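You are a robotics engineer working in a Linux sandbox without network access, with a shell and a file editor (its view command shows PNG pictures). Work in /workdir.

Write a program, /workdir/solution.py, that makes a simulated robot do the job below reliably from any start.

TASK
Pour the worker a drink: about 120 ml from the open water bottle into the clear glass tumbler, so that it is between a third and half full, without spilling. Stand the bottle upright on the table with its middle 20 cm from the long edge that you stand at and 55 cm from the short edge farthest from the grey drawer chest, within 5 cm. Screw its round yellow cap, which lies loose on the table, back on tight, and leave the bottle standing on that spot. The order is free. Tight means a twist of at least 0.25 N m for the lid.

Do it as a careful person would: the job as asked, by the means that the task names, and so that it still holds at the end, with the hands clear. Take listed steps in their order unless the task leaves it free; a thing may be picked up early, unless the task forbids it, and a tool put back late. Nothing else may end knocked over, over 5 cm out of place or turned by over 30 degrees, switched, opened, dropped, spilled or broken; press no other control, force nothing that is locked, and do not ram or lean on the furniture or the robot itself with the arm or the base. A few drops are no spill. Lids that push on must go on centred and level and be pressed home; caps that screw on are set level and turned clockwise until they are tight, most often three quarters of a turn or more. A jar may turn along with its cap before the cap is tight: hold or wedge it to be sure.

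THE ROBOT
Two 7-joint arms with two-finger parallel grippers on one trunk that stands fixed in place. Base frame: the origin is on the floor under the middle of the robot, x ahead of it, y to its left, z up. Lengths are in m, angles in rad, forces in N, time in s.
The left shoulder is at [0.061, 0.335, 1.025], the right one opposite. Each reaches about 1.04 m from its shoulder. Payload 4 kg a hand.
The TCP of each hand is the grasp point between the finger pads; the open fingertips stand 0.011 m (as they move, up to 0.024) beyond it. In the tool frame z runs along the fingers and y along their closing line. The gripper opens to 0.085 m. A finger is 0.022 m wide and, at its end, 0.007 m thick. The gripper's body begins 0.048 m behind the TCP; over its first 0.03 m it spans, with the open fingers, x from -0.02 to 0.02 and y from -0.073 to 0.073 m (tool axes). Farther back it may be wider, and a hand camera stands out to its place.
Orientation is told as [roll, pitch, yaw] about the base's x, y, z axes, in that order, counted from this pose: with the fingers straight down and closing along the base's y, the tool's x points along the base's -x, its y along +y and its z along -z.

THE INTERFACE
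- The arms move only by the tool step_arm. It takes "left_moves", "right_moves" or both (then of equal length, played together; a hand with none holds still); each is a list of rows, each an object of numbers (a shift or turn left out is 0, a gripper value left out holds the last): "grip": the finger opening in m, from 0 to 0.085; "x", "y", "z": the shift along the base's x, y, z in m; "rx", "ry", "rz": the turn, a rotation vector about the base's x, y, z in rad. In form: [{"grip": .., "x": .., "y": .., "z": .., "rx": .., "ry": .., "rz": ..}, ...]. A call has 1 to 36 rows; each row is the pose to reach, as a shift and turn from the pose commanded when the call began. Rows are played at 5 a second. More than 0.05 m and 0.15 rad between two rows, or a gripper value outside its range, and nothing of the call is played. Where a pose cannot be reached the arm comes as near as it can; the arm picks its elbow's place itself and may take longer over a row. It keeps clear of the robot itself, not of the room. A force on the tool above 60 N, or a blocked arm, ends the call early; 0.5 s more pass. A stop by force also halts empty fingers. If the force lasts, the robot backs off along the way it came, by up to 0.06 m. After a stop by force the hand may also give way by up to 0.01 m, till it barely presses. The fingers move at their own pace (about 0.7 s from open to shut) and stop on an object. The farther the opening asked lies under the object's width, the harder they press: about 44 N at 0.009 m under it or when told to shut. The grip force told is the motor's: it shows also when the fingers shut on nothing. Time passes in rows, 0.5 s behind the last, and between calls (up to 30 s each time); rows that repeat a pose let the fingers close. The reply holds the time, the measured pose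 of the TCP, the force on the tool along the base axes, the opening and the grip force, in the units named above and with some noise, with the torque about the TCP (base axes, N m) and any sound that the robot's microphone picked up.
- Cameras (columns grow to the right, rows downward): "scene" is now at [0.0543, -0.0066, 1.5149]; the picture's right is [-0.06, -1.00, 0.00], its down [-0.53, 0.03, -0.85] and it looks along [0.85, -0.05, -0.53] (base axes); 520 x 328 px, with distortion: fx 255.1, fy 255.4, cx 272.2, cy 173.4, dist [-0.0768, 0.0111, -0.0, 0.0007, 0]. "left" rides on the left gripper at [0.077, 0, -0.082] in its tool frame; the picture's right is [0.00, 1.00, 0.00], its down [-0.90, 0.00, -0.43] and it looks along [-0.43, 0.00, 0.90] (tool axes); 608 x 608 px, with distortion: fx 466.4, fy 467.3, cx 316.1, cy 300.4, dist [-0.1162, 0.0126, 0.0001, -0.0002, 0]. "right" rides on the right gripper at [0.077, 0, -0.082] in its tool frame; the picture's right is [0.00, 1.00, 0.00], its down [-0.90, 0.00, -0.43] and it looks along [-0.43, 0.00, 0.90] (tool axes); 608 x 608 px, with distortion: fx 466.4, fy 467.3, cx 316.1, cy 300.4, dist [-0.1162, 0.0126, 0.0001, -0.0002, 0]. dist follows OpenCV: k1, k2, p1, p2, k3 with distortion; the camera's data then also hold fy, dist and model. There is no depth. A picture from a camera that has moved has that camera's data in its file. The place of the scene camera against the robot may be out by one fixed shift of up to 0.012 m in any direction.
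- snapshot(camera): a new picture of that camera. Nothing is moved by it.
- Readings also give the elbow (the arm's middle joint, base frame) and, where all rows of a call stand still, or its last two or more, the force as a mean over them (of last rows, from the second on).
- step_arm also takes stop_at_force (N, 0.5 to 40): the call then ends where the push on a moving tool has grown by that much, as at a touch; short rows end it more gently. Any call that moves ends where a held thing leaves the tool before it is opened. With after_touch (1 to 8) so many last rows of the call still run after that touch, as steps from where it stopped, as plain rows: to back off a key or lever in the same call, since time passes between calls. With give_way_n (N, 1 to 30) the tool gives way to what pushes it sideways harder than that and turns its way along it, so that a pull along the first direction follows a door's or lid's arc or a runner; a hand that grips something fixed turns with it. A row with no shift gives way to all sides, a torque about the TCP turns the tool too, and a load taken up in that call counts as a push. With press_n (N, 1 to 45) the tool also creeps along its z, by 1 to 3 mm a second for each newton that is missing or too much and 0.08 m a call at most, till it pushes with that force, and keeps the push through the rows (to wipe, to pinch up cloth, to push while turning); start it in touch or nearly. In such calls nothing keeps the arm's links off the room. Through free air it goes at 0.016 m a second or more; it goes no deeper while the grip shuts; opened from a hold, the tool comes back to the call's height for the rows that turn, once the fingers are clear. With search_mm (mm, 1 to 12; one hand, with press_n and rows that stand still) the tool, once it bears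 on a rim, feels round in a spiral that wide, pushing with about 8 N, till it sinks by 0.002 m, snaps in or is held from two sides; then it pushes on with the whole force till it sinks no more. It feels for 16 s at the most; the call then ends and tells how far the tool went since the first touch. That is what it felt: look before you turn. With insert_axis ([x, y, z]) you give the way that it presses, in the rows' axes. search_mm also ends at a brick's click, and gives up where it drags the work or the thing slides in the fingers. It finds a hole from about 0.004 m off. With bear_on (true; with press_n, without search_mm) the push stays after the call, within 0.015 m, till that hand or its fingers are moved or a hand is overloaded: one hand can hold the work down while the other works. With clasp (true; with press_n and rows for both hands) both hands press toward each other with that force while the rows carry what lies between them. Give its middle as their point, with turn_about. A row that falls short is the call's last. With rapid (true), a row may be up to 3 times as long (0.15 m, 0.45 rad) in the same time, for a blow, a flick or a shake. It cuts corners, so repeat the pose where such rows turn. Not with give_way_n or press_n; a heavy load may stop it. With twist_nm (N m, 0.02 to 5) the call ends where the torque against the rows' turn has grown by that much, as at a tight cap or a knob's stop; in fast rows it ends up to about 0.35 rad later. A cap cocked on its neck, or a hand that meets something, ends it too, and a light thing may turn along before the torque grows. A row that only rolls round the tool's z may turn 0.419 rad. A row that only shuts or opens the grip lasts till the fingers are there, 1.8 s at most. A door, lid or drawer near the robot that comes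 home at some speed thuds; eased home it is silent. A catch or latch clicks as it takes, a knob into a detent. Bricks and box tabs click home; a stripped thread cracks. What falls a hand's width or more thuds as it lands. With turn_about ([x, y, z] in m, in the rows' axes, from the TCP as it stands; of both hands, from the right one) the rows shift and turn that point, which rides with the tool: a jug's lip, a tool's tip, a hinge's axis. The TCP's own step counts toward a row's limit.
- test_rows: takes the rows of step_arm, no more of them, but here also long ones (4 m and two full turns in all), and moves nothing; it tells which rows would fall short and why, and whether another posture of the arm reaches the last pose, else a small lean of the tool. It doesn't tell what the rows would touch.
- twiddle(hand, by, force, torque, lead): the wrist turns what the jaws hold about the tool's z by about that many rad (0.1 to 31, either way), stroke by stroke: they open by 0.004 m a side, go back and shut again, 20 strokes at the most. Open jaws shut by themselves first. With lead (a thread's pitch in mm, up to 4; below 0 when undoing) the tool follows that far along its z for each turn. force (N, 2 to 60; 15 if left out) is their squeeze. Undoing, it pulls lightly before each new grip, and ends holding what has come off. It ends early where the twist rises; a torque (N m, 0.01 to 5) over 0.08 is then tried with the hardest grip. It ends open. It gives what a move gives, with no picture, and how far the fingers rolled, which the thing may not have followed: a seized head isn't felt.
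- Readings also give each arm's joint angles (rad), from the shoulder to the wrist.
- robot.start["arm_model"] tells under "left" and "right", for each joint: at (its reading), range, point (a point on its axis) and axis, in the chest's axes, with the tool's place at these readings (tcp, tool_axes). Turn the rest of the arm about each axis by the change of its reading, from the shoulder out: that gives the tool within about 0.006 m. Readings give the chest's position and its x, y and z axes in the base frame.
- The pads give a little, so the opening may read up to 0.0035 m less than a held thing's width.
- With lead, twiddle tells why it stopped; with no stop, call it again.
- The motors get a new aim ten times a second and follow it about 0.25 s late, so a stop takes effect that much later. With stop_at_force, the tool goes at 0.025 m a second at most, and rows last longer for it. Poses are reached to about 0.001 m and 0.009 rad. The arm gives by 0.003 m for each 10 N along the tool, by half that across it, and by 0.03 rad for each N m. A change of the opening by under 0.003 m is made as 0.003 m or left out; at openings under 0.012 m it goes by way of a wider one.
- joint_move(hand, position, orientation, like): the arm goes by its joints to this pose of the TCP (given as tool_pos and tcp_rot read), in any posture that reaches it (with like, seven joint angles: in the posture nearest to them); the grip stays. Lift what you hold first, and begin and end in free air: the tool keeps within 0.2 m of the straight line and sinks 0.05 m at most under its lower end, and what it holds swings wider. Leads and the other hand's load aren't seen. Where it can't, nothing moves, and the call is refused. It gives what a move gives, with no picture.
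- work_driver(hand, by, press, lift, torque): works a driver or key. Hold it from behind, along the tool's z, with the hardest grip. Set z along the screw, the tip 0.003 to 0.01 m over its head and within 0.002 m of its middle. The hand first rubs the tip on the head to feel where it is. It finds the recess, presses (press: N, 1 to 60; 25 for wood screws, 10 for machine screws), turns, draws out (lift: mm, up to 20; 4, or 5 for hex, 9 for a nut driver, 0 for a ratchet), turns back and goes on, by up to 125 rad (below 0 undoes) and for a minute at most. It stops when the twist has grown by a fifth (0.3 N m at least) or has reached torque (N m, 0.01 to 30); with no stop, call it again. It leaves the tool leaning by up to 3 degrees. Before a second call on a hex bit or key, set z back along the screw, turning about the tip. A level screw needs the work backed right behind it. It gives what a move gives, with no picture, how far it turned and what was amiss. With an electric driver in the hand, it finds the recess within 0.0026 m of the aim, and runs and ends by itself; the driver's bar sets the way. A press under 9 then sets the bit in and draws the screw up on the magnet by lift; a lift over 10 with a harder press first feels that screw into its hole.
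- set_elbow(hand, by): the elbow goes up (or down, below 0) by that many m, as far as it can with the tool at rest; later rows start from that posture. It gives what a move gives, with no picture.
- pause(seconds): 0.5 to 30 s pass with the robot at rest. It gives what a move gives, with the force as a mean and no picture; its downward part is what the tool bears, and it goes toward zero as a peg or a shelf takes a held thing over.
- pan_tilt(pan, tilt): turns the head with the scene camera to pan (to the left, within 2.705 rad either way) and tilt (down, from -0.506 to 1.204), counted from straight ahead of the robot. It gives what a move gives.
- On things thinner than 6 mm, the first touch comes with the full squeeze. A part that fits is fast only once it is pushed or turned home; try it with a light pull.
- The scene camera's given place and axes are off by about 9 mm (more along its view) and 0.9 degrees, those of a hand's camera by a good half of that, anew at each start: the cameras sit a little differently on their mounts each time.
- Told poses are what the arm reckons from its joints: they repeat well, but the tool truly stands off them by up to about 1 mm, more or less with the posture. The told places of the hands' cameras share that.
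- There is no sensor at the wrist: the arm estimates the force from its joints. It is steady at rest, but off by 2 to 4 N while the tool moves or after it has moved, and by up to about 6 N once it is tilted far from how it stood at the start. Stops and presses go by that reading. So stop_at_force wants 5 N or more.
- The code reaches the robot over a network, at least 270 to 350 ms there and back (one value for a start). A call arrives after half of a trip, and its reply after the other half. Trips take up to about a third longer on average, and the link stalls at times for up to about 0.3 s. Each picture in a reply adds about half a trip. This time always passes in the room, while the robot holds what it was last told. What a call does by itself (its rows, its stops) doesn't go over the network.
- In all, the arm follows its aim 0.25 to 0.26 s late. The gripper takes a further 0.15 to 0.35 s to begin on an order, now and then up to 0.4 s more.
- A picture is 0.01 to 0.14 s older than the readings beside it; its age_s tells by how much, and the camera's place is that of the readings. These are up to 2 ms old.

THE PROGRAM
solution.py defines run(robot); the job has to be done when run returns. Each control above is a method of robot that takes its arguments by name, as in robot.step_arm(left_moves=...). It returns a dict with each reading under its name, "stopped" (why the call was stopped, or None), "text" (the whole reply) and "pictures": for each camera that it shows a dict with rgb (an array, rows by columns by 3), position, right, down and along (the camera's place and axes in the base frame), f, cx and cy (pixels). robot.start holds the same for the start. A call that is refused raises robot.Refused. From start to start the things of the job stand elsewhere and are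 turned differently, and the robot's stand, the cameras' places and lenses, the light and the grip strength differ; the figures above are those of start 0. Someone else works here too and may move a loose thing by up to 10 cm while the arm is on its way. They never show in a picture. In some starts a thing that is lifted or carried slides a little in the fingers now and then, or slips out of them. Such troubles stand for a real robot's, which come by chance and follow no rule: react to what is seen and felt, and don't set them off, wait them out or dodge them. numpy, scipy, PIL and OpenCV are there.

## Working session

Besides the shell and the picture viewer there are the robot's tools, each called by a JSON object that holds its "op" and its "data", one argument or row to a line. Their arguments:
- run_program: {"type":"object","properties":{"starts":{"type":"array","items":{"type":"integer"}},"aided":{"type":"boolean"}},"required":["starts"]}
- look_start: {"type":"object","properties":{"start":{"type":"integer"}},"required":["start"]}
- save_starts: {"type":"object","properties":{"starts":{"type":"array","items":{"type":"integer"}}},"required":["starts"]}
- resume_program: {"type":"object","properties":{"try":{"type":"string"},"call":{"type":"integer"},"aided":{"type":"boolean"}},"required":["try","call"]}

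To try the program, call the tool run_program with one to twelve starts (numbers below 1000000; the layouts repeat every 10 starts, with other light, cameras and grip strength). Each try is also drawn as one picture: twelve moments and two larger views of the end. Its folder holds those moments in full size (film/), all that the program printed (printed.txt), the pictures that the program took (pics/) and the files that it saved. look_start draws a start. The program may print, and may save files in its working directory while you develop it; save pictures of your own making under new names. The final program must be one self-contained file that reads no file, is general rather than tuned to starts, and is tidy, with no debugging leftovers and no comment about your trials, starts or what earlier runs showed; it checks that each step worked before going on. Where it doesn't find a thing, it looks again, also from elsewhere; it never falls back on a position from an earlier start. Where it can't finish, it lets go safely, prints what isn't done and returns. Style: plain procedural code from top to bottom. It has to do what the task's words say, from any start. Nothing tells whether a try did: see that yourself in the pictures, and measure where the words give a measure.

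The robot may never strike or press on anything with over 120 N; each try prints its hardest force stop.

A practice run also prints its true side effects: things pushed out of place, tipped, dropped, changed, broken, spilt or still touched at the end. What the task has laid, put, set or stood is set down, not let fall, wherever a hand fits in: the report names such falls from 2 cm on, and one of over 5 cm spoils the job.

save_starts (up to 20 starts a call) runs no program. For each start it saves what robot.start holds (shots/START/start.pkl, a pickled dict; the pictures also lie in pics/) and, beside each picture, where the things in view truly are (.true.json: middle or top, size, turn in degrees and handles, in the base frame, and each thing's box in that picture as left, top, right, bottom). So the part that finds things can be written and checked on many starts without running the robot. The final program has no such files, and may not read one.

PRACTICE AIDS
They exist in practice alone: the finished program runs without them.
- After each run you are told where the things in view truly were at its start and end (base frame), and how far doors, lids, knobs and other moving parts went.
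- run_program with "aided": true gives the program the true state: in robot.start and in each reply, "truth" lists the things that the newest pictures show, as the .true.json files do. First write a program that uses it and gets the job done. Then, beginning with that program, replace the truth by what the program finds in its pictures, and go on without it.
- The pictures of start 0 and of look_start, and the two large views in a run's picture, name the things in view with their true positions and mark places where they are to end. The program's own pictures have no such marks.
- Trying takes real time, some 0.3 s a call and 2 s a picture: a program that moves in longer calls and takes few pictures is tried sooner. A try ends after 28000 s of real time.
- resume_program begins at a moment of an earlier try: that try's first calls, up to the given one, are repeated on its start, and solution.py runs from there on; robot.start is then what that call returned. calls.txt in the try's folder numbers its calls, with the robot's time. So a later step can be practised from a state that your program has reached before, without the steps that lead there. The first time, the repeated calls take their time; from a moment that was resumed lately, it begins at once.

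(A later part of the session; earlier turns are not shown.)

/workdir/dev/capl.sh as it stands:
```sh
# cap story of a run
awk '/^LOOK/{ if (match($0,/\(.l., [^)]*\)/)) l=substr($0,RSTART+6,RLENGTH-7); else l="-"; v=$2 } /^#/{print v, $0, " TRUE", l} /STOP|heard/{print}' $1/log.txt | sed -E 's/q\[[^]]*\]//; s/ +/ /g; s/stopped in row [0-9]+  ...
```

```bash
cd /workdir && wc -l src/*.py && cat src/d_job.py
```

```text
   79 src/a_head.py
  309 src/b_vision.py
  247 src/c_arm.py
  773 src/d_job.py
 1408 total

# ---------------------------------------------------------------- looking round

# Where each hand looks at the table from: place, yaw and lean.
LOOKOUTS = {
    'left': [([0.50, 0.40, 1.17], 0.1, 0.2), ([0.58, 0.16, 1.15], -0.3, 0.3),
             ([0.56, 0.58, 1.12], 0.3, 0.3), ([0.44, 0.30, 1.20], -0.2, 0.1)],
    'right': [([0.53, -0.16, 1.20], 0.0, 0.22), ([0.60, -0.34, 1.12], -0.3, 0.3),
              ([0.62, -0.06, 1.12], 0.1, 0.35), ([0.44, -0.22, 1.20], -0.3, 0.1)],
}


def over_table(job, place):
    return 0 < depth_on_table(job, place) < 0.6 and 0 < (job.corner - place) @ np.cross(UP, job.inward) < 1.1


def note_missing(job, views):
    """Fills in whatever isn't known yet and shows in these views."""
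    for view in views:
        if job.front is None:
            job.front, job.inward = find_front_edge(view) or (None, None)
        if job.front is not None and job.corner is None:
            job.corner = find_left_edge(view, job.front, job.inward)
    if job.corner is None:
        return
    searches = [(view, on_table(view.eye) + (0.28 - depth_on_table(job, view.eye)) * job.inward) for view in views]
    if job.glass is None:
        job.glass = best_find([find_glass(view, middle, 0.3) for view, middle in searches], GLASS_SEEN)
    if job.bottle is None:
        job.bottle = best_find([find_bottle(view, middle, 0.3) for view, middle in searches], BOTTLE_SEEN)
    if job.cap is None:
        finds = [find for view, middle in searches for find in find_caps(view, middle, 0.4)]
        job.cap = best_find([find for find in finds if over_table(job, find[0])], CAP_SEEN)


def look_round(job, hands):
    """Looks from one lookout after another till the table's corner and all three things are known."""
    for lookouts in zip(*(LOOKOUTS[hand] for hand in hands)):
        views = []
        for hand, (place, yaw, lean) in zip(hands, lookouts):
            take_posture(job, hand, 'hanging')
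            travel(job, hand, place, hanging_hand(yaw, lean))
            views.append(look(job, hand))
            stand_by(job, hand)
        job.overview = job.overview or [(view, bare_table(view)) for view in views]
        note_missing(job, views)
        missing = [name for name in ('corner', 'glass', 'bottle', 'cap') if getattr(job, name) is None]
        if not missing:
            return
    raise Unable('not found: ' + ', '.join(missing))


def look_again(job, name):
    """Forgets where a thing was and searches for it with the hands that are empty."""
    setattr(job, name, None)
    hands = ['left'] * (job.cap_hold is None) + ['right']
    hands = [hand for hand in hands if hand != job.carrier]
    for hand in hands:
        stand_by(job, hand)
    look_round(job, hands)


def look_from_three_sides(job, hand, target, distance):
    """Pictures of a place from above, one after another, with the hand rolled three ways."""
    take_posture(job, hand, 'hanging')
    yaw = bearing(job.shoulder[hand], target)

    def poses(back, lean, rolls):
        attitudes = [hanging_hand(yaw, lean, -SIDE[hand] * roll) for roll in rolls]
        return [(target - back * axes[:, 2], axes) for axes in attitudes]

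    def cost(choice):
        sweep = poses(*choice, np.linspace(0.3, np.pi, 10))
        return (100 * max(stretch(job, hand, *sweep[0]) - 0.705, 0)
                + 50 * max(0.018 - clearance(job, hand, sweep, OPEN), 0) + choice[0] + 0.2 * choice[1])

    back, lean = min(((back, lean) for back in np.arange(distance, 0.27, 0.02) for lean in np.arange(0, 0.96, 0.05)),
                     key=cost)
    stops = poses(back, lean, (1.7, 0.3, np.pi))
    travel(job, hand, *poses(max(back, 0.13), lean, [1.7])[0])
    for stop in stops:
        move(job, hand, *stop)
        yield look(job, hand)


def bare_share(job, place):
    """How much of the table round a place showed bare at the first look."""
    patch = place + np.concatenate([circle(radius, all_round(36)) for radius in (0.015, 0.025, 0.035, 0.045)])
    return np.nanmax([sample(view, bare, patch[None], np.nan).mean() for view, bare in job.overview] + [0.0])


def places_near_goal(job, depths, lefts):
    return [goal_spot(job) + (depth - SPOT_FROM_FRONT) * job.inward + left * np.cross(UP, job.inward)
            for depth in depths for left in lefts]


def goal_spot(job):
    return job.corner + SPOT_FROM_FRONT * job.inward - SPOT_FROM_LEFT * np.cross(UP, job.inward)


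# ---------------------------------------------------------------- handling the bottle

GRASP_HEIGHT = 0.085
CARRY_HEIGHT = 0.025
SQUEEZED_WIDTH = 0.058
CARRYING_N, CLAMPING_N = 8.5, 13.0


def side_approach(job, hand, foot):
    """The yaw at which this hand best comes at a bottle there."""
    def cost(yaw):
        axes = level_hand(yaw)
        poses = [(foot + GRASP_HEIGHT * UP - back * axes[:, 2], axes) for back in (0, 0.035, 0.07)]
        return (3 * max(0.025 - clearance(job, hand, poses, OPEN, bottle=False), 0)
                + max(0.34 - stretch(job, hand, *poses[-1]), 0)
                + 3 * max(stretch(job, hand, *poses[0]) - 0.7, 0)
                + 0.02 * abs(yaw - bearing(job.shoulder[hand], foot)))

    return min(-SIDE[hand] * np.arange(-0.5, 1.35, 0.05), key=cost)


def sight_bottle(job, hand, yaw, back, height, dip):
    """Where this hand's camera sees the bottle from that far before its last known place."""
    travel(job, hand, job.bottle - back * heading(yaw) + height * UP, level_hand(yaw, dip))
    return best_find([find_bottle(look(job, hand), job.bottle, 0.13)], BOTTLE_SEEN)


def settle_on_bottle(job, hand, yaw):
    """Comes up to the bottle with two looks; true if it stands where it was thought."""
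    far = sight_bottle(job, hand, yaw, 0.14, 0.20, 0.45)
    if far is None:
        look_again(job, 'bottle')
        return False
    expected, job.bottle = job.bottle, far
    if apart(far, expected) > 0.02:
        return False
    near = sight_bottle(job, hand, yaw, 0.08, 0.12, 0.0)
    if near is None or apart(near, far) > 0.015:
        job.bottle = far if near is None else near
        return False
    job.bottle = (far + near) / 2
    return True


def squeeze_bottle(job, hand, force):
    """Closes the fingers on the thin bottle by the smallest steps, no harder than asked."""
    for touch in np.linspace(0.0625, 0.0575, 16):
        if job.readings[hand + '_grip_force'] > force or job.grip[hand] < 0.051:
            break
        set_grip(job, hand, min(job.grip[hand] - 0.0031, touch))


def grasp_bottle(job, hand):
    """Takes the standing bottle by its label."""
    for _ in range(8):
        take_posture(job, hand, 'level')
        yaw = side_approach(job, hand, job.bottle)
        if not settle_on_bottle(job, hand, yaw):
            continue
        axes = level_hand(yaw)
        grasp = job.bottle + GRASP_HEIGHT * UP + 0.002 * axes[:, 2]
        move(job, hand, grasp - 0.065 * axes[:, 2], axes)
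        if not move(job, hand, grasp, axes, 0.01, stop_at_force=10):
            squeeze_bottle(job, hand, CARRYING_N)
            if holds(job, hand, SQUEEZED_WIDTH):
                place, axes = tool(job, hand)
                job.carrier, job.hold = hand, np.array([TABLE_Z - place[2], 0, (job.bottle - place) @ axes[:, 2]])
                job.label_line, quality = find_label_top(look(job, hand), place + axes @ job.hold, axes)
                if quality > LABEL_SEEN and abs(job.label_line) < 0.012:
                    return
        release_bottle(job, hand)
    raise Unable('the bottle could not be grasped')


def bottle_secure(job):
    """Whether the bottle still sits well in the fingers; takes note of a small slide."""
    if not holds(job, job.carrier, SQUEEZED_WIDTH):
        return False
    place, axes = tool(job, job.carrier)
    line, quality = find_label_top(look(job, job.carrier), place + axes @ job.hold, axes)
    if quality < LABEL_SEEN:
        return False
    job.hold[0] += line - job.label_line
    return abs(job.hold[0] + GRASP_HEIGHT) < 0.008


def held_foot(job):
    place, axes = tool(job, job.carrier)
    return on_table(place + axes @ job.hold)


def upright_pose(job, foot, yaw, height):
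    axes = level_hand(yaw)
    return foot + height * UP - axes @ job.hold, axes


def hand_yaw(job, hand):
    return bearing((0, 0), tool(job, hand)[1][:, 2])


def stand_bottle(job):
    """Lowers the held bottle till the table bears it."""
    pose = upright_pose(job, held_foot(job), hand_yaw(job, job.carrier), -0.002)
    move(job, job.carrier, *pose, 0.005, stop_at_force=10)
    job.bottle = held_foot(job)


def release_bottle(job, hand):
    set_grip(job, hand, 0.068)
    set_grip(job, hand, OPEN)
    job.carrier = job.hold = None
    place, axes = tool(job, hand)
    move(job, hand, place - 0.075 * axes[:, 2], axes, 0.02)


def carry_through(job, stops):
    """Carries the bottle in short legs, so that it can't be dragged far once it has slid down."""
    poses = in_steps(tool(job, job.carrier), stops, 0.035)
    return all(not move(job, job.carrier, *pose, 0.014) and bottle_secure(job) for pose in poses)


def carry_bottle(job, hand, foot, yaw=None):
    """Brings the bottle upright to just above a place, taking it anew if it slips."""
    yaw = side_approach(job, hand, foot) if yaw is None else yaw
    for _ in range(8):
        if job.carrier is None:
            grasp_bottle(job, hand)
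        if (carry_through(job, [upright_pose(job, held_foot(job), hand_yaw(job, hand), CARRY_HEIGHT)])
                and carry_through(job, route(job, hand, *upright_pose(job, foot, yaw, CARRY_HEIGHT)))):
            job.bottle = held_foot(job)
            return
        stand_bottle(job)
        release_bottle(job, hand)
    raise Unable('the bottle could not be carried')


def put_bottle(job, hand, foot):
    """Stands the bottle on a place and keeps hold of it."""
    carry_bottle(job, hand, foot)
    stand_bottle(job)


def leave_bottle(job, hand):
    """Stands the bottle on its spot, lets go and checks that it is there."""
    for _ in range(3):
        put_bottle(job, hand, goal_spot(job))
        release_bottle(job, hand)
        place = sight_bottle(job, hand, hand_yaw(job, hand), 0.14, 0.20, 0.45)
        if place is None:
            look_again(job, 'bottle')
        else:
            job.bottle = place
        if apart(job.bottle, goal_spot(job)) < 0.02:
            stand_by(job, hand)
            return
    raise Unable('the bottle does not stand on its spot')


def room_for_cap(job, foot):
    """How far a bottle there stays from the left hand's way to the cap and from the capping spot."""
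    way = job.cap + np.linspace(0, 0.25, 11)[:, None] * heading(bearing(job.cap, job.shoulder['left']))
    return min(apart(foot, way).min() + 0.02, apart(foot, job.capping_spot))


def move_bottle_aside(job):
    def cost(place):
        crowding = max(0.17 - room_for_cap(job, place), 0) + max(0.17 - apart(place, job.glass), 0)
        return 10 * crowding + apart(place, goal_spot(job)) - bare_share(job, place)

    places = places_near_goal(job, np.arange(0.1, 0.31, 0.02), np.arange(-0.2, 0.2, 0.02))
    put_bottle(job, 'left', min(places, key=cost))
    release_bottle(job, 'left')


# ---------------------------------------------------------------- handling the cap

CAMERA_AHEAD = -np.pi       # the roll that puts the left camera beyond the fingers
STEEP, SHALLOW = np.radians([35.0, 55.0])
OVER_BOTTLE = 0.26


def choose_capping_spot(job, bottle):
    """A bare place, well in from the edge and beside the bottle's, that the left hand reaches from high above."""
    def cost(place):
        reach = stretch(job, 'left', place + OVER_BOTTLE * UP, FINGERS_DOWN)
        return (0.5 * max(reach - 0.69, 0) + 20 * max(reach - 0.715, 0)
                - 0.3 * depth_on_table(job, place)
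                + 3 * max(0.16 - apart(place, job.glass), 0)
                + max(0.16 - apart(place, bottle), 0) + 0.1 * apart(place, bottle)
                - bare_share(job, place))

    return min(places_near_goal(job, np.arange(0.05, 0.25, 0.005), np.arange(0, 0.3, 0.01)), key=cost)


def sight_cap(job):
    """Measures where the cap's middle is and which way its top faces; false if it wasn't where it was thought."""
    views, middles = [], []
    for view in look_from_three_sides(job, 'left', job.cap, 0.07):
        if not job.sightings['left']:
            view = gauge(job, 'left', view, fit_flat_cap, on_table(job.cap) + CAP_HEIGHT / 2 * UP, 0.015, CAP_SEEN)[0]
        middle = best_find(find_caps(view, job.cap, 0.13), CAP_SEEN)
        if middle is None:
            continue
        if apart(middle, job.cap) > 0.03:
            job.cap = middle
            return False
        views.append(view)
        middles.append(middle)
    if len(views) < 2:
        job.cap = None
        return False
    axis, fits = fit_resting_cap(views, middles, all_round(48)[:24], 0.004)
    sightings = [(view, middle) for view, (middle, _) in zip(views, fits)]
    job.cap = triangulate(sightings)
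    if not job.sightings['left'] or abs(job.cap[2] - sightings[0][1][2]) < 0.002:
        place = calibrate(job, 'left', sightings)
        if place is None:
            return False
        job.cap = place
    if axis[2] > 0.5:
        hollow = np.median([hollowness(view, middle) for view, middle in sightings]) > 0.25
        job.cap_top = -UP if hollow else UP
    else:
        # On edge, the top is taken to face the robot unless the cap was just laid otherwise.
        likely = job.cap_top if abs(job.cap_top @ axis) > 0.7 else job.shoulder['left'] - job.cap
        job.cap_top = axis * np.sign(axis @ likely)
    return True


def flat_hold(axes):
    """Where in the hand's frame to hold a cap that lies flat, so that the fingertips just clear the table."""
    down = -axes[2]
    aside = 0.0085 * down[0]
    past = (CAP_HEIGHT / 2 - 0.0025 - (FINGER_WIDTH / 2 - abs(aside)) * abs(down[0])) / down[2]
    return np.array([aside, 0, FINGERTIP - past])


def cap_pose(middle, axes, hold):
    return middle - axes @ hold, axes


def cap_held(job):
    return holds(job, 'left', job.cap_width)


def pick_cap(job, axes, hold, width=2 * CAP_RADIUS):
    """One try at taking the cap, just sighted, and lifting it a little."""
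    place = cap_pose(job.cap, axes, hold)[0]
    set_grip(job, 'left', width + 0.018)
    travel(job, 'left', place - 0.06 * axes[:, 2], axes)
    move(job, 'left', place - 0.03 * axes[:, 2], axes)
    view = look(job, 'left')
    seen, quality = fit_cap(view, yellowness(view), job.cap, job.cap_top, 0.006)
    there = quality > 0.6 * CAP_SEEN and apart(seen, job.cap) < 0.004
    if there and not move(job, 'left', place, axes, 0.006, stop_at_force=10):
        move_exactly(job, 'left', place, axes)
        set_grip(job, 'left', width - 0.009)
        place, axes = tool(job, 'left')
        job.cap_hold, job.cap_width = axes.T @ (job.cap - place) * [1, 0, 1], width
        if cap_held(job) and not move(job, 'left', place + 0.025 * UP, axes, 0.008) and cap_held(job):
< truncated lines 367-429 >
...AMERA_AHEAD)
    laying = hanging_hand(toward + 0.5, STEEP, 0)
    if pick_cap(job, taking, flat_hold(laying if on_edge else taking)):
        carry_cap_low(job, hanging_hand(toward, np.pi / 4, CAMERA_AHEAD / 2))
        carry_cap_low(job, laying)
        let_go_of_cap(job)


def cap_handy(job):
    """Whether the cap lies top up on the bare table where it can be taken from straight above."""
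    return (job.cap_top[2] > 0.5 and job.cap[2] < TABLE_Z + CAP_HEIGHT / 2 + 0.002
            and stretch(job, 'left', job.cap + 0.1 * UP, FINGERS_DOWN) < 0.71
            and min(apart(job.cap, goal_spot(job)), apart(job.cap, job.bottle)) > 0.13)


def fetch_cap(job):
    """Lays the cap handy for the left hand, turning it over if it must."""
    for _ in range(20):
        if job.cap is None:
            look_again(job, 'cap')
        if room_for_cap(job, job.bottle) < 0.12:
            move_bottle_aside(job)
        if not sight_cap(job):
            continue
        if cap_handy(job):
            stand_by(job, 'left')
            return
        facing = job.cap_top @ heading(bearing(job.cap, job.shoulder['left']))
        if apart(job.cap, job.capping_spot) < 0.03 and (job.cap_top[2] < -0.5 or facing > 0.85):
            tip_cap_over(job)
        else:
            bring_cap(job)
    raise Unable('the cap could not be laid ready')


# ---------------------------------------------------------------- pouring

WATCH_YAW, WATCH_DIP, WATCH_DISTANCE = 0.9, 0.7, 0.29
POUR_YAW = -0.25
FIRST_TILT, LAST_TILT = np.radians([45.0, 110.0])
ML_PER_RAD = 1000.0         # the most that tilting further lets out of this bottle
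DRAIN_S, STOP_S = 2.8, 0.7  # how long the flow goes on at a steady tilt, and when tilting back
RIPPLE_ML = 3.0             # how much fuller the tumbler looks while the stream runs


def sight_glass(job):
    """Measures the tumbler's place from above, and with it how the right camera sits."""
    for _ in range(5):
        sightings = []
        for view in look_from_three_sides(job, 'right', job.glass + GLASS_HEIGHT * UP, 0.11):
            view, place = gauge(job, 'right', view, find_glass, job.glass, 0.13, GLASS_SEEN)
            if place is not None:
                sightings.append((view, place + GLASS_HEIGHT * UP))
        if not sightings:
            look_again(job, 'glass')
            continue
        moved = apart(sightings[-1][1], job.glass) > 0.03
        place = None if moved or len(sightings) < 2 else calibrate(job, 'right', sightings)
        job.glass = on_table(sightings[-1][1] if place is None else place)
        if place is not None:
            return
    raise Unable('the tumbler could not be measured')


def watch_glass(job):
    """Puts the right camera where it sees the water level, and checks the tumbler's place."""
    for _ in range(5):
        take_posture(job, 'right', 'watching')
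        axes = hanging_hand(WATCH_YAW, np.pi / 2 - WATCH_DIP - CAMERA_LEAN)
        eye = job.glass + 0.07 * UP - WATCH_DISTANCE * heading(WATCH_YAW, WATCH_DIP)
        travel(job, 'right', eye - axes @ CAMERA_PLACE, axes)
        view, glass = gauge(job, 'right', look(job, 'right'), find_glass, job.glass, 0.13, GLASS_SEEN)
        if glass is None:
            look_again(job, 'glass')
            continue
        expected, job.glass = job.glass, glass
        if apart(glass, expected) < 0.02:
            return view
    raise Unable('the tumbler could not be kept in view')


def held_mouth(job):
    return job.hold + [BOTTLE_HEIGHT, 0, 0]


def pour_pose(job, tilt, mouth):
    """The left hand's pose at this tilt; mouth is the middle of the bottle's mouth in its frame."""
    upright = level_hand(POUR_YAW)
    axes = turn(tilt * upright[:, 2]) @ upright
    over_table = CARRY_HEIGHT + BOTTLE_HEIGHT * np.cos(tilt) + 0.032 * np.sin(tilt)
    back = np.interp(tilt, [0, FIRST_TILT], [0.13, 0.012])
    lip = job.glass - back * upright[:, 1] + max(GLASS_HEIGHT + 0.025, over_table) * UP
    return lip - axes @ (mouth + [0, MOUTH_RADIUS, 0]), axes


def tilt_bottle(job, end, mouth, pace):
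    tilts = job.tilt + (end - job.tilt) * eased(int(1.5 * abs(end - job.tilt) / pace) + 1)
    stopped = follow(job, 'left', [pour_pose(job, tilt, mouth) for tilt in tilts])
    job.tilt = np.arccos(tool(job, 'left')[1][2, 0]) if stopped else end
    return stopped


def sight_mouth(job, view, mouth):
    """The mouth's place in the left hand's frame, corrected by where the neck's ring shows."""
    place, axes = tool(job, 'left')
    expected = place + axes @ (mouth - [BOTTLE_HEIGHT - RING_HEIGHT, 0, 0])
    ring, quality = find_ring(view, expected, 0.025, axes.T[1:], all_round(32))
    if quality < RING_SEEN:
        return None
    sight = (ring - view.eye) / np.linalg.norm(ring - view.eye)
    across = np.eye(3) - np.outer(sight, sight)
    slips = across @ axes[:, ::2]
    shift = np.linalg.solve(slips.T @ slips + 0.1 * np.eye(2), slips.T @ across @ (ring - expected))
    return mouth + [shift[0], 0, shift[1]]


def water_in_glass(job, view):
    level, contrast = find_level(view, job.glass)
    return millilitres(level) if contrast > WATER_SEEN else 0.0


def pour_once(job):
    """Tilts the bottle over the tumbler till the drink is in or something has moved."""
    stopped = any(tilt_bottle(job, share * FIRST_TILT, held_mouth(job), 0.06) or not bottle_secure(job)
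                  for share in (0.33, 0.67, 1))
    mouth = held_mouth(job)
    then, flow = job.readings['time'], 0.0
    while not stopped and holds(job, 'left', SQUEEZED_WIDTH) and job.tilt < LAST_TILT:
        now, view = job.readings['time'], look(job, 'right')
        glass, quality = find_glass(view, job.glass, 0.008)
        if quality < 0.6 * GLASS_SEEN or apart(glass, job.glass) > 0.006:
            break
        seen = sight_mouth(job, view, mouth) if job.tilt > 1.25 else None
        mouth = mouth if seen is None else (mouth + seen) / 2
        poured = max(water_in_glass(job, view) - RIPPLE_ML, job.poured)
        if now > then:
            flow = 0.3 * flow + 0.7 * (poured - job.poured) / (now - then)
        then, job.poured = now, poured
        if poured + flow * STOP_S > DRINK_ML - 1:
            break
        longest = np.interp(np.degrees(job.tilt), [60, 70, 78], np.radians([6.0, 3.0, 1.3]))
        step = 0.5 * (DRINK_ML - poured - flow * DRAIN_S) / ML_PER_RAD
        dry = poured == 0 or job.tilt < job.poured_at - 0.05
        step = longest if dry else np.clip(step, 0.004 if flow < 2 else 0.0, longest)
        stopped = tilt_bottle(job, job.tilt + step, mouth, 0.06)
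    job.poured_at = max(job.poured_at, job.tilt)
    tilt_bottle(job, min(job.tilt, max(job.tilt - 0.3, FIRST_TILT)), mouth, 0.12)
    tilt_bottle(job, 0.0, mouth, 0.07)


def pour(job):
    sight_glass(job)
    watch_glass(job)
    for _ in range(6):
        glass = job.glass
        carry_bottle(job, 'left', glass + 0.141 * heading(POUR_YAW + np.pi / 2), POUR_YAW)
        watch_glass(job)
        if apart(glass, job.glass) > 0.01:
            continue
        pour_once(job)
        if not bottle_secure(job):
            stand_bottle(job)
            release_bottle(job, 'left')
        job.poured = water_in_glass(job, watch_glass(job))
        if job.poured > DRINK_ML - 10:
            stand_by(job, 'right')
            return
    raise Unable('the tumbler holds only %.0f ml' % job.poured)


# ---------------------------------------------------------------- capping

CAP_ON_RIM = BOTTLE_HEIGHT + CAP_HEIGHT / 2
CAP_SINKS = 0.0065          # how far the cap drops over the neck before it is turned
THREAD_LEAD_MM = 3.0


def cap_in_fingers(job):
    """Where across the fingers the left camera shows the held cap."""
    place, axes = tool(job, 'left')
    return (fit_flat_cap(look(job, 'left'), place + axes @ job.cap_hold, 0.008)[0] - place) @ axes[:, 0]


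def cap_secure(job):
    """Whether the cap still sits in the fingers as it was taken."""
    return cap_held(job) and abs(cap_in_fingers(job) - job.cap_seen) < 0.0015


def lift_cap(job):
    """Takes the handy cap from straight above and holds it high over the capping spot."""
    axes = hanging_hand(0, 0, CAMERA_AHEAD)
    if not (sight_cap(job) and cap_handy(job) and pick_cap(job, axes, flat_hold(axes))):
        return False
    job.cap_seen = cap_in_fingers(job)
    carry_cap_low(job, axes)
    if cap_held(job):
        move(job, 'left', *raised(job, 'left', tool(job, 'left'), OVER_BOTTLE + 0.03), 0.025)
    return cap_secure(job)


def sight_neck(job):
    """The place of the bottle's foot, from its neck as seen past the held cap."""
    near = job.bottle + RING_HEIGHT * UP
    sightings = []
    for roll in (CAMERA_AHEAD + 1.5, CAMERA_AHEAD):
        axes = hanging_hand(0, 0, roll)
        if move(job, 'left', on_table(near) + OVER_BOTTLE * UP, axes):
            return None
        view = look(job, 'left')
        arc = bearing(near, view.eye) + np.linspace(-1.8, 1.8, 61)
        near, quality = find_ring(view, near, 0.012, FLAT, arc)
        if quality < RING_SEEN:
            return None
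        sightings.append((view, near))
    place = calibrate(job, 'left', sightings)
    return None if place is None else on_table(place)


def press_cap_on(job):
    """Presses the held cap onto the neck, feeling round if need be; true once it has sunk onto the thread."""
    on_rim, axes = cap_pose(job.bottle + CAP_ON_RIM * UP, hanging_hand(0, 0, CAMERA_AHEAD), job.cap_hold)
    for options in ({}, {'search_mm': 3}):
        order(job, 'step_arm', left_moves=[{}] * 12, press_n=6, **options)
        height = tool(job, 'left')[0][2]
        if not cap_held(job):
            break
        if height < on_rim[2] - 0.6 * CAP_SINKS:
            if options:
                move(job, 'left', np.array([*on_rim[:2], height]), axes)
            return True
    return False


def retake_cap(job):
    """Centres and grips a cap that has slipped out onto the neck; false if it doesn't lie there."""
    set_grip(job, 'left', job.cap_width + 0.024)
    move(job, 'left', job.bottle + OVER_BOTTLE * UP, hanging_hand(0, 0, CAMERA_AHEAD), 0.02)
    view = look(job, 'left')
    mouth = job.bottle + BOTTLE_HEIGHT * UP + circle(0.004, all_round(24))
    if sample(view, yellowness(view), mouth[None]).mean() < 0.5:
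        return False
    seated = job.bottle + (CAP_ON_RIM - CAP_SINKS) * UP
    for roll in (0.75, 1.5, 0):
        set_grip(job, 'left', job.cap_width + 0.018)
        move_exactly(job, 'left', *cap_pose(seated, hanging_hand(0, 0, CAMERA_AHEAD + roll), job.cap_hold))
        set_grip(job, 'left', job.cap_width + 0.002)
    set_grip(job, 'left', job.cap_width - 0.009)
    return cap_held(job)


def seat_cap(job):
    """Lets the held cap down over the neck; true once it sits on the thread."""
    for _ in range(3):
        foot = sight_neck(job)
        if not cap_secure(job):
            break
        if foot is None:
            continue
        job.bottle = foot
        above = cap_pose(foot + (CAP_ON_RIM + 0.003) * UP, hanging_hand(0, 0, CAMERA_AHEAD), job.cap_hold)
        move_exactly(job, 'left', *above, 0.01)
        if cap_held(job) and press_cap_on(job):
            return True
        move(job, 'left', above[0] + 0.012 * UP, above[1], 0.008)
    return not cap_held(job) and retake_cap(job) and press_cap_on(job)


def tighten_cap(job):
    """Turns the seated cap and lets go; true if it has run down its thread and is tight."""
    job.cap_hold, rolled, tight = None, 0.0, False
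    for _ in range(2):
        stopped = order(job, 'twiddle', hand='left', by=8.0, force=20, torque=TWIST, lead=THREAD_LEAD_MM)
        rolled += abs(job.readings['fingers rolled'])
        tight = 'torque asked' in (stopped or '')
        if tight:
            break
        squeeze_bottle(job, 'right', CLAMPING_N)
    set_grip(job, 'left', OPEN)
    place, axes = tool(job, 'left')
    move(job, 'left', place + 0.03 * UP, axes, 0.015)
    move(job, 'left', place + 0.03 * UP, hanging_hand(0, 0, CAMERA_AHEAD / 2))
    stand_by(job, 'left')
    return tight and rolled > 2.5


def cap_bottle(job):
    """The right hand holds the bottle on the table while the left one screws the cap on."""
    leave_bottle(job, 'left')
    take_posture(job, 'left', 'hanging')
    for _ in range(12):
        grasp_bottle(job, 'right')
        parked = job.bottle
        if lift_cap(job):
            carry_bottle(job, 'right', job.capping_spot)
            if cap_held(job):
                stand_bottle(job)
                if seat_cap(job):
                    if not tighten_cap(job):
                        raise Unable('the cap did not come tight')
                    return
                move(job, 'left', *raised(job, 'left', tool(job, 'left'), OVER_BOTTLE + 0.03), 0.025)
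            put_bottle(job, 'right', parked)
        let_go_of_cap(job)
        release_bottle(job, 'right')
        stand_by(job, 'right')
        fetch_cap(job)
    raise Unable('the cap could not be set on the neck')


# ---------------------------------------------------------------- the job

def let_go_safely(job):
    """Sets down whatever is held and draws the hands back."""
    if job.carrier is not None:
        if job.tilt > 0:
            tilt_bottle(job, 0.0, held_mouth(job), 0.07)
        stand_bottle(job)
        release_bottle(job, job.carrier)
    stand_by(job, 'right')
    if job.cap_hold is not None:
        job.capping_spot = choose_capping_spot(job, goal_spot(job) if job.bottle is None else job.bottle)
        carry_cap_low(job, tool(job, 'left')[1])
        let_go_of_cap(job)
    stand_by(job, 'left')


def run(robot):
    chest = np.array(robot.start['chest position'])
    job = SimpleNamespace(
        robot=robot, readings=robot.start,
        shoulder={hand: chest + arm['point'][1] for hand, arm in robot.start['arm_model'].items()},
        posture={'left': 'hanging', 'right': 'hanging'}, grip={'left': OPEN, 'right': OPEN},
        mount={'left': np.zeros(6), 'right': np.zeros(6)}, sightings={'left': [], 'right': []}, overview=None,
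        front=None, inward=None, corner=None, glass=None, bottle=None, cap=None, cap_top=UP, capping_spot=None,
        carrier=None, hold=None, label_line=0.0, tilt=0.0, poured=0.0, poured_at=0.0,
        cap_hold=None, cap_width=None, cap_seen=None)
    to_do = ['pour the drink', 'screw the cap on', 'stand the bottle on its spot']
    try:
        look_round(job, ['left', 'right'])
        job.capping_spot = choose_capping_spot(job, goal_spot(job))
        fetch_cap(job)
        pour(job)
        to_do.pop(0)
        cap_bottle(job)
        to_do.pop(0)
        leave_bottle(job, 'right')
        print('Done: about %.0f ml poured, the cap is tight and the bottle is on its spot.' % job.poured)
    except (Unable, robot.Refused) as reason:
        print('Not done: %s (%s).' % (', '.join(to_do), reason))
        with suppress(robot.Refused):
            let_go_safely(job)
```

```bash
cd /workdir && sh dev/capl.sh runs/021_start29 | tail -60; ls runs | tail -12
```

```text
 # SCENARIO 9 TRUE 
v005 # sight_cap True cap [0.7187 0.2704 0.7565] top [0. 0. 1.] hold None TRUE [0.72, 0.27, 0.756], 0, -90.0
v006 # pick_cap True cap [0.7187 0.2704 0.7565] top [0. 0. 1.] hold [-0.0003 0. 0.0196] TRUE [0.72, 0.27, 0.756], 0, -90.0
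 48.1 l fetch_cap/fetch_cap/bring_cap/carry_cap_low/travel/move p[0.6791, 0.3137, 0.8103] F[1.0, 0.3, -1.4] T0.0 o0.0206 g0.0 STOP (left hand): the held thing left the tool
v006 # bring_cap None cap [0.6789 0.3136 0.7565] top [-0.0048 0.0052 1. ] hold None TRUE [0.72, 0.27, 0.756], 0, -90.0
v008 # sight_cap False cap [0.7001 0.2923 0.7565] top [-0.0048 0.0052 1. ] hold None TRUE [0.701, 0.292, 0.756], 0, -89.0
v011 # sight_cap True cap [0.6995 0.2927 0.7565] top [0. 0. 1.] hold None TRUE [0.701, 0.292, 0.756], 0, -89.0
v065 # sight_cap True cap [0.6996 0.2927 0.7565] top [0. 0. 1.] hold None TRUE [0.701, 0.292, 0.756], 0, -89.0
v066 # pick_cap True cap [0.6996 0.2927 0.7565] top [0. 0. 1.] hold [-0.0002 -0. 0.0199] TRUE [0.701, 0.292, 0.756], 0, -89.0
 324.1 l cap_bottle/lift_cap/carry_cap_low/travel/move p[0.6789, 0.3137, 0.81] F[-1.1, 0.8, -1.1] T0.0 o0.0206 g0.0 STOP (left hand): the held thing left the tool
v067 # lift_cap False cap [0.6996 0.2927 0.7565] top [ 0. -0.005 1. ] hold [-0.0002 -0. 0.0199] TRUE [0.701, 0.292, 0.782], 0, -89.0
v070 # sight_cap True cap [0.7006 0.3046 0.7565] top [0. 0. 1.] hold None TRUE [0.702, 0.304, 0.756], 0, -92.0
v076 # sight_cap True cap [0.7006 0.3048 0.7565] top [0. 0. 1.] hold None TRUE [0.702, 0.304, 0.756], 0, -92.0
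v077 # pick_cap True cap [0.7006 0.3048 0.7565] top [0. 0. 1.] hold [ 0.0003 -0. 0.0199] TRUE [0.702, 0.304, 0.756], 0, -92.0
v079 # lift_cap True cap [0.7006 0.3048 0.7565] top [ 0.002 -0.009 1. ] hold [ 0.0003 -0. 0.0199] TRUE [0.681, 0.313, 1.02], 0, -92.0
v087 # DROPPED (0.001, 0.001, 0.015) TRUE [0.68, 0.313, 0.99], 0, -92.0
v097 # sight_cap False cap [0.6049 0.3815 0.766 ] top [ 0.002 -0.009 1. ] hold None TRUE [0.711, 0.145, 0.964], 24, -105.0
v100 # sight_cap False cap None top [ 0.002 -0.009 1. ] hold None TRUE [0.711, 0.145, 0.964], 24, -105.0
020_start0
020_start16
020_start23
020_start29
020_start32
020_start41
021_start0
021_start16
021_start23
021_start29
021_start32
021_start41
```

```bash
cd /workdir && sed -n 360,432p src/d_job.py
```

```text
        if cap_held(job) and not move(job, 'left', place + 0.025 * UP, axes, 0.008) and cap_held(job):
            return True
    let_go_of_cap(job)
    return False


def let_go_of_cap(job):
    """Sets the cap down below the hand if it is still held, and draws back with open fingers."""
    place, axes = tool(job, 'left')
    if job.cap_hold is not None:
        job.cap = on_table(place + axes @ job.cap_hold) + resting_height(job.cap_top) * UP
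        if cap_held(job):
            rest = cap_pose(job.cap, axes, job.cap_hold)[0]
            move(job, 'left', rest + 0.012 * UP, axes, 0.025)
            move(job, 'left', rest, axes, 0.004, stop_at_force=10)
            set_grip(job, 'left', job.cap_width + 0.003)
        set_grip(job, 'left', job.cap_width + 0.018)
        job.cap_hold = None
    place, axes = tool(job, 'left')
    if place[2] < TABLE_Z + 0.1:
        move(job, 'left', place - 0.07 * axes[:, 2], axes, 0.02)
    set_grip(job, 'left', OPEN)


def carry_cap_low(job, axes):
    """Brings the held cap to just above the capping spot, with the hand in this attitude."""
    picked = tool(job, 'left')[1]
    if cap_held(job):
        travel(job, 'left', *cap_pose(job.capping_spot + 0.04 * UP, axes, job.cap_hold), 0.03)
    job.cap_top = tool(job, 'left')[1] @ picked.T @ job.cap_top


def bring_cap(job):
    """Lays the cap on the capping spot; if it stands on edge, with its top toward the robot."""
    toward = bearing(job.shoulder['left'], job.cap)
    if abs(job.cap_top[2]) > 0.5:
        grips = [(turned, 2 * CAP_RADIUS, 0.1 * abs(turned)) for turned in np.linspace(-1.4, 1.4, 15)]
    else:
        facing = bearing(job.cap_top, (0, 0)) - toward
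        grips = [((facing + quarter * np.pi / 2 + np.pi) % (2 * np.pi) - np.pi, width, dislike) for quarter, width, dislike
                 in ((0, 2 * CAP_RADIUS, 0), (2, 2 * CAP_RADIUS, 0.7), (1, CAP_HEIGHT, 0.8), (3, CAP_HEIGHT, 0.8))]

    def grasp(turned, lean):
        axes = hanging_hand(toward + turned, lean, CAMERA_AHEAD)
        return axes, flat_hold(axes) if abs(job.cap_top[2]) > 0.5 else np.array([0, 0, FINGERTIP - 0.006])

    def cost(choice):
        (turned, width, dislike), lean = choice
        place, axes = cap_pose(job.cap, *grasp(turned, lean))
        room = clearance(job, 'left', [(place, axes), (place - 0.06 * axes[:, 2], axes)], width + 0.018)
        return (100 * max(stretch(job, 'left', place, axes) - 0.705, 0) + 100 * max(0.012 - room, 0)
                + 10 * max(abs(turned) - 2.8, 0) + lean + dislike)

    (turned, width, _), lean = min(((grip, lean) for grip in grips for lean in np.arange(0, SHALLOW, 0.05)), key=cost)
    if pick_cap(job, *grasp(turned, lean), width):
        carry_cap_low(job, hanging_hand(bearing(job.shoulder['left'], job.capping_spot), lean, CAMERA_AHEAD))
        let_go_of_cap(job)


def tip_cap_over(job):
    """Turns the cap by a quarter: what faced the robot comes to face up, and the other way round."""
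    toward = bearing(job.shoulder['left'], job.cap)
    on_edge = abs(job.cap_top[2]) < 0.5
    taking = hanging_hand(bearing(job.cap_top, (0, 0)) if on_edge else toward, SHALLOW, CAMERA_AHEAD)
    laying = hanging_hand(toward + 0.5, STEEP, 0)
    if pick_cap(job, taking, flat_hold(laying if on_edge else taking)):
        carry_cap_low(job, hanging_hand(toward, np.pi / 4, CAMERA_AHEAD / 2))
        carry_cap_low(job, laying)
        let_go_of_cap(job)


def cap_handy(job):
    """Whether the cap lies top up on the bare table where it can be taken from straight above."""
```

```bash
cd /workdir && cat src/a_head.py src/c_arm.py
```

```text
"""Pours a drink from the water bottle, screws its cap on and stands it on its spot.

The hand cameras find the table's corner, the tumbler, the bottle and the cap.  The left hand
lays the cap where it can reach it from straight above, takes the bottle from the side and pours
while the right camera watches the water level.  Then the right hand holds the bottle on the
table while the left one screws the cap on, and stands it on the spot.
"""
from contextlib import suppress
from types import SimpleNamespace

import cv2
import numpy as np
from scipy.optimize import least_squares
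from scipy.spatial.transform import Rotation

# The job.  The drawer chest is at the table's right end, so the spot is
# measured from the left edge.
DRINK_ML = 120.0
SPOT_FROM_FRONT = 0.20
SPOT_FROM_LEFT = 0.55
TWIST = 0.42

# The things, in m; heights count from the table top.
TABLE_Z = 0.75
BOTTLE_RADIUS, BOTTLE_HEIGHT = 0.032, 0.213
LABEL_BOTTOM, LABEL_TOP = 0.0605, 0.1115
RING_RADIUS, RING_HEIGHT = 0.015, 0.2005
MOUTH_RADIUS = 0.011
CAP_RADIUS, CAP_HEIGHT, CAP_ROUNDING = 0.016, 0.013, 0.0008
GLASS_RADIUS, GLASS_HEIGHT, GLASS_FLOOR = 0.039, 0.092, 0.0115
BORE_AT_FLOOR, BORE_AT_RIM, GLASS_WALL = 0.0315, 0.036, 0.003

UP = np.array([0.0, 0.0, 1.0])
FLAT = np.array([[1.0, 0.0, 0.0], [0.0, 1.0, 0.0]])


class Unable(Exception):
    """A step could not be done."""


# ---------------------------------------------------------------- geometry

def turn(vector):
    return Rotation.from_rotvec(vector).as_matrix()


def turn_between(start, end):
    return Rotation.from_matrix(end @ start.T).as_rotvec()


def heading(yaw, dip=0.0):
    return np.array([np.cos(yaw) * np.cos(dip), np.sin(yaw) * np.cos(dip), -np.sin(dip)])


def bearing(start, end):
    return np.arctan2(end[1] - start[1], end[0] - start[0])


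def apart(a, b):
    """Distance in the plane of the table."""
    return np.linalg.norm((np.asarray(a) - b)[..., :2], axis=-1)


def on_table(point):
    return np.array([point[0], point[1], TABLE_Z])


def plane_across(axis):
    """Two unit vectors square to each other and to the axis."""
    return np.linalg.svd([axis])[2][1:]


def circle(radius, angles, plane=FLAT):
    return radius * (np.cos(angles)[:, None] * plane[0] + np.sin(angles)[:, None] * plane[1])


def all_round(count):
    return np.arange(count) * 2 * np.pi / count


# ---------------------------------------------------------------- the hands

FINGERS_DOWN = np.diag([-1.0, 1.0, -1.0])
CAMERA_PLACE, CAMERA_LEAN = np.array([0.077, 0.0, -0.082]), 0.444
WRIST_LENGTH = 0.31
FINGERTIP = 0.0235          # beyond the TCP, at the cap's width
FINGER_WIDTH = 0.022
OPEN = 0.085
SIDE = {'left': 1, 'right': -1}


def level_hand(yaw, dip=0.0):
    """Tool axes pointing along yaw, with the camera on top."""
    z, y = heading(yaw, dip), heading(yaw - np.pi / 2)
    return np.column_stack([np.cross(y, z), y, z])


def hanging_hand(yaw=0.0, lean=0.0, roll=0.0):
    """Tool axes pointing down and leaning along yaw, with the camera behind before the roll."""
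    return level_hand(yaw, np.pi / 2 - lean) @ turn((np.pi + roll) * UP)


# Ready poses above everything on the table: place, tool axes and the joint angles to come near.
POSTURES = {
    ('left', 'hanging'): ([0.48, 0.33, 1.12], hanging_hand(0, 0, -0.8), [0, 0.3, 0, 1.35, 0, 1.5, 2.3]),
    ('left', 'level'): ([0.58, 0.16, 1.10], level_hand(-0.35, 0.45), [0.35, 0.3, 0, 2.1, 0, -0.4, 0]),
    ('right', 'hanging'): ([0.46, -0.36, 1.12], hanging_hand(0, 0, 0.9), [0, 0.3, 0, 1.35, 0, 1.5, 2.3]),
    ('right', 'level'): ([0.58, -0.16, 1.10], level_hand(0.35, 0.45), [0.35, 0.3, 0, 2.1, 0, -0.4, 0]),
    ('right', 'watching'): ([0.52, -0.42, 1.10], hanging_hand(0.9, 0.2), [-0.2, 0.4, 0, 1.4, 0, 1.3, -2.0]),
}


def order(job, control, **arguments):
    """Runs one control of the robot and keeps its readings."""
    job.readings = getattr(job.robot, control)(**arguments)
    return job.readings['stopped']


def tool(job, hand):
    axes = Rotation.from_euler('xyz', job.readings[hand + '_tcp_rot']).as_matrix() @ FINGERS_DOWN
    return np.array(job.readings[hand + '_tool_pos']), axes


def look(job, hand):
    return make_view(job.robot.snapshot(camera=hand)['pictures'][hand], job.mount[hand])


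def between(start, end, shares):
    swing = turn_between(start[1], end[1])
    return [(start[0] + s * (end[0] - start[0]), turn(s * swing) @ start[1]) for s in shares]


def way_length(start, end):
    return max(np.linalg.norm(end[0] - start[0]), 0.3 * np.linalg.norm(turn_between(start[1], end[1])))


def in_steps(start, stops, longest):
    """The way through the stops, cut into steps no longer than this."""
    poses = []
    for stop in stops:
        count = int(way_length(start, stop) / longest) + 1
        poses += between(start, stop, np.arange(1, count + 1) / count)
        start = stop
    return poses


def follow(job, hand, poses, **options):
    """Plays poses, one a row; returns why the arm stopped, or None."""
    poses = in_steps(tool(job, hand), poses, 0.041)
    for first in range(0, len(poses), 36):
        place, axes = tool(job, hand)
        if way_length((place, axes), poses[first]) > 0.044:
            return 'the arm fell short'
        rows = [dict(zip(('x', 'y', 'z', 'rx', 'ry', 'rz'), np.r_[p - place, turn_between(axes, r)].tolist()))
                for p, r in poses[first:first + 36]]
        stopped = order(job, 'step_arm', **{hand + '_moves': rows}, **options)
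        if stopped:
            return stopped
    return None


def eased(count):
    t = np.arange(1, count + 1) / count
    return t * t * (3 - 2 * t)


def move(job, hand, place, axes, pace=0.04, **options):
    """A straight move that starts and ends softly; pace is its longest row."""
    start, end = tool(job, hand), (place, axes)
    return follow(job, hand, between(start, end, eased(int(1.5 * way_length(start, end) / pace) + 1)), **options)


def move_exactly(job, hand, place, axes, pace=0.04):
    for _ in range(4):
        stopped = move(job, hand, place, axes, pace)
        if stopped or np.linalg.norm(tool(job, hand)[0] - place) < 0.0006:
            break
    return stopped


def set_grip(job, hand, opening):
    halted = order(job, 'step_arm', **{hand + '_moves': [{'grip': opening}] * 4})
    job.grip[hand] = job.readings[hand + '_opening'] if halted else opening


def holds(job, hand, width):
    return abs(job.readings[hand + '_opening'] - width) < max(0.2 * width, 0.0045) and job.readings[hand + '_grip_force'] > 4


def stretch(job, hand, place, axes):
    """Distance from the shoulder to the wrist; the arm manages 0.25 to 0.735."""
    return np.linalg.norm(place - WRIST_LENGTH * axes[:, 2] - job.shoulder[hand])


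def hand_balls(job, hand, opening):
    """The hand and a bottle in it as balls: middle in the tool's frame, and radius."""
    balls = [(0, 0, -0.085, 0.04), (0.077, 0, -0.095, 0.03), (0.06, 0.03, -0.17, 0.03), (0.06, -0.03, -0.17, 0.03)]
    balls += [(0, 0, -z, 0.048) for z in (0.13, 0.19, 0.25, 0.31)]
    for side in (-1, 1):
        balls += [(0, side * (opening / 2 + 0.001), z, 0.011) for z in (0.01, -0.01)]
        balls += [(0, side * (0.3 * opening + 0.031), z, 0.017) for z in (-0.035, -0.06)]
    if hand == job.carrier:
        balls += [(*(job.hold + [h, 0, 0]), BOTTLE_RADIUS) for h in (0.015, 0.05, 0.09, 0.13)]
    return np.array(balls)


def clearance(job, hand, poses, opening, bottle=True):
    """The least gap between the hand at these poses and the tumbler and the standing bottle."""
    balls = hand_balls(job, hand, opening)
    middles = np.array([place + balls[:, :3] @ axes.T for place, axes in poses])
    things = [(job.glass, GLASS_RADIUS, GLASS_HEIGHT)]
    if bottle and hand != job.carrier:
        things += [(job.bottle, BOTTLE_RADIUS, 0.16), (job.bottle, 0.022, BOTTLE_HEIGHT)]
    gaps = [np.hypot(np.maximum(apart(middles, foot) - radius, 0), np.maximum(middles[..., 2] - TABLE_Z - height, 0))
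            - balls[:, 3] for foot, radius, height in things if foot is not None]
    return np.min(gaps) if gaps else 1.0


def depth_on_table(job, place):
    return (place - job.corner) @ job.inward


def raised(job, hand, pose, height):
    """The pose lifted to a height above the table, and drawn in as far as the arm needs."""
    place, axes = pose
    place = np.array([place[0], place[1], max(place[2], TABLE_Z + height)])
    while stretch(job, hand, place, axes) > 0.725:
        place = place + 0.005 * heading(bearing(place, job.shoulder[hand]))
    return place, axes


def route(job, hand, place, axes):
    """The stops on a way that goes round or over the tumbler and the bottle where it must."""
    start, end = tool(job, hand), (np.asarray(place, float), axes)
    routes = [[]]
    if job.corner is not None:
        middle, half_turned = between(start, end, [0.5])[0]
        aside = heading(bearing(start[0], end[0]) + np.pi / 2)
        routes += [[(middle + shift * aside, half_turned)] for shift in (0.04, -0.04, 0.08, -0.08)
                   if 0.045 < depth_on_table(job, middle + shift * aside) < 0.22]
    for height in (0.14, 0.21, 0.27):
        high = [raised(job, hand, pose, height) for pose in (start, end)]
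        routes += [high[:1], high[1:], high]

    def merit(rank):
        stops = [start, *routes[rank], end]
        poses = [pose for a, b in zip(stops, stops[1:]) for pose in between(a, b, np.linspace(0, 1, 25))]
        return min(clearance(job, hand, poses, job.readings[hand + '_opening']), 0.025) - 0.0005 * rank

    return [*routes[max(range(len(routes)), key=merit)], end]


def travel(job, hand, place, axes, pace=0.04):
    for stop in route(job, hand, place, axes):
        stopped = move(job, hand, *stop, pace)
        if stopped:
            return stopped
    return 'the arm fell short' if np.linalg.norm(tool(job, hand)[0] - place) > 0.01 else None


def stand_by(job, hand, posture=None):
    """Brings an empty hand to a ready pose, by default that of its present posture."""
    here, axes, _ = POSTURES[hand, job.posture[hand]]
    travel(job, hand, here, axes)
    if posture in (None, job.posture[hand]):
        return
    there, new_axes, joints = POSTURES[hand, posture]
    angles = Rotation.from_matrix(new_axes @ FINGERS_DOWN).as_euler('xyz').tolist()
    for outward, up in ((0, 0), (0.06, 0.03), (0.12, 0.06), (0.03, 0.08), (0.16, 0)):
        shift = np.array([0, SIDE[hand] * outward, up])
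        if outward:
            move(job, hand, here + shift, axes)
        try:
            order(job, 'joint_move', hand=hand, position=(there + shift).tolist(), orientation=angles, like=joints)
        except job.robot.Refused:
            continue
        job.posture[hand] = posture
        return
    raise Unable('the %s arm could not change its posture' % hand)


def take_posture(job, hand, posture):
    if job.posture[hand] != posture:
        stand_by(job, hand, posture)


def gauge(job, hand, view, find, near, span, enough):
    """Finds a thing whose known size also tells how far along its view this camera really sits.

    Returns the corrected view and the thing's place, which is None if its fit isn't good enough.
    """
    mount = job.mount[hand]
    for shifts in (np.linspace(-0.012, 0.012, 3), np.linspace(-0.008, 0.008, 9)):
        mounts = [mount + [0, 0, shift, 0, 0, 0] for shift in shifts]
        fits = [find(make_view(view.picture, mount), near, span) for mount in mounts]
        best = np.argmax([quality for _, quality in fits])
        (near, quality), mount, span = fits[best], mounts[best], 0.01
    if quality < enough:
        return view, None
    job.mount[hand] = mount
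    return make_view(view.picture, mount), near


def calibrate(job, hand, sightings):
    """The place of a thing seen with the hand rolled several ways, or None if the views disagree.

    Each sighting is a view and the point found in it.  All that this camera has seen so far
    also tells how it sits on its mount.  Across the picture a sighting is the more exact, since
    that doesn't depend on the thing's height.
    """
    groups = job.sightings[hand] + [[(view.picture, np.array(project(view, point)), point) for view, point in sightings]]

    def misfit(unknowns):
        errors = [(unknowns[:3] - job.mount[hand][2] * UP) / 0.003, unknowns[3:6] / 0.005]
        for group, (x, y) in zip(groups, unknowns[6:].reshape(-1, 2)):
            for picture, pixel, point in group:
                seen = project(make_view(picture, unknowns[:6]), np.array([x, y, point[2]]))
                errors.append((seen - pixel) / [1.0, 3.0])
        return np.concatenate(errors)

    fit = least_squares(misfit, np.concatenate([job.mount[hand]] + [group[0][2][:2] for group in groups]), x_scale=0.001)
    if np.abs(fit.fun).max() > 5:
        return None
    job.sightings[hand], job.mount[hand] = groups, fit.x[:6]
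    return np.array([*fit.x[-2:], sightings[0][1][2]])
```

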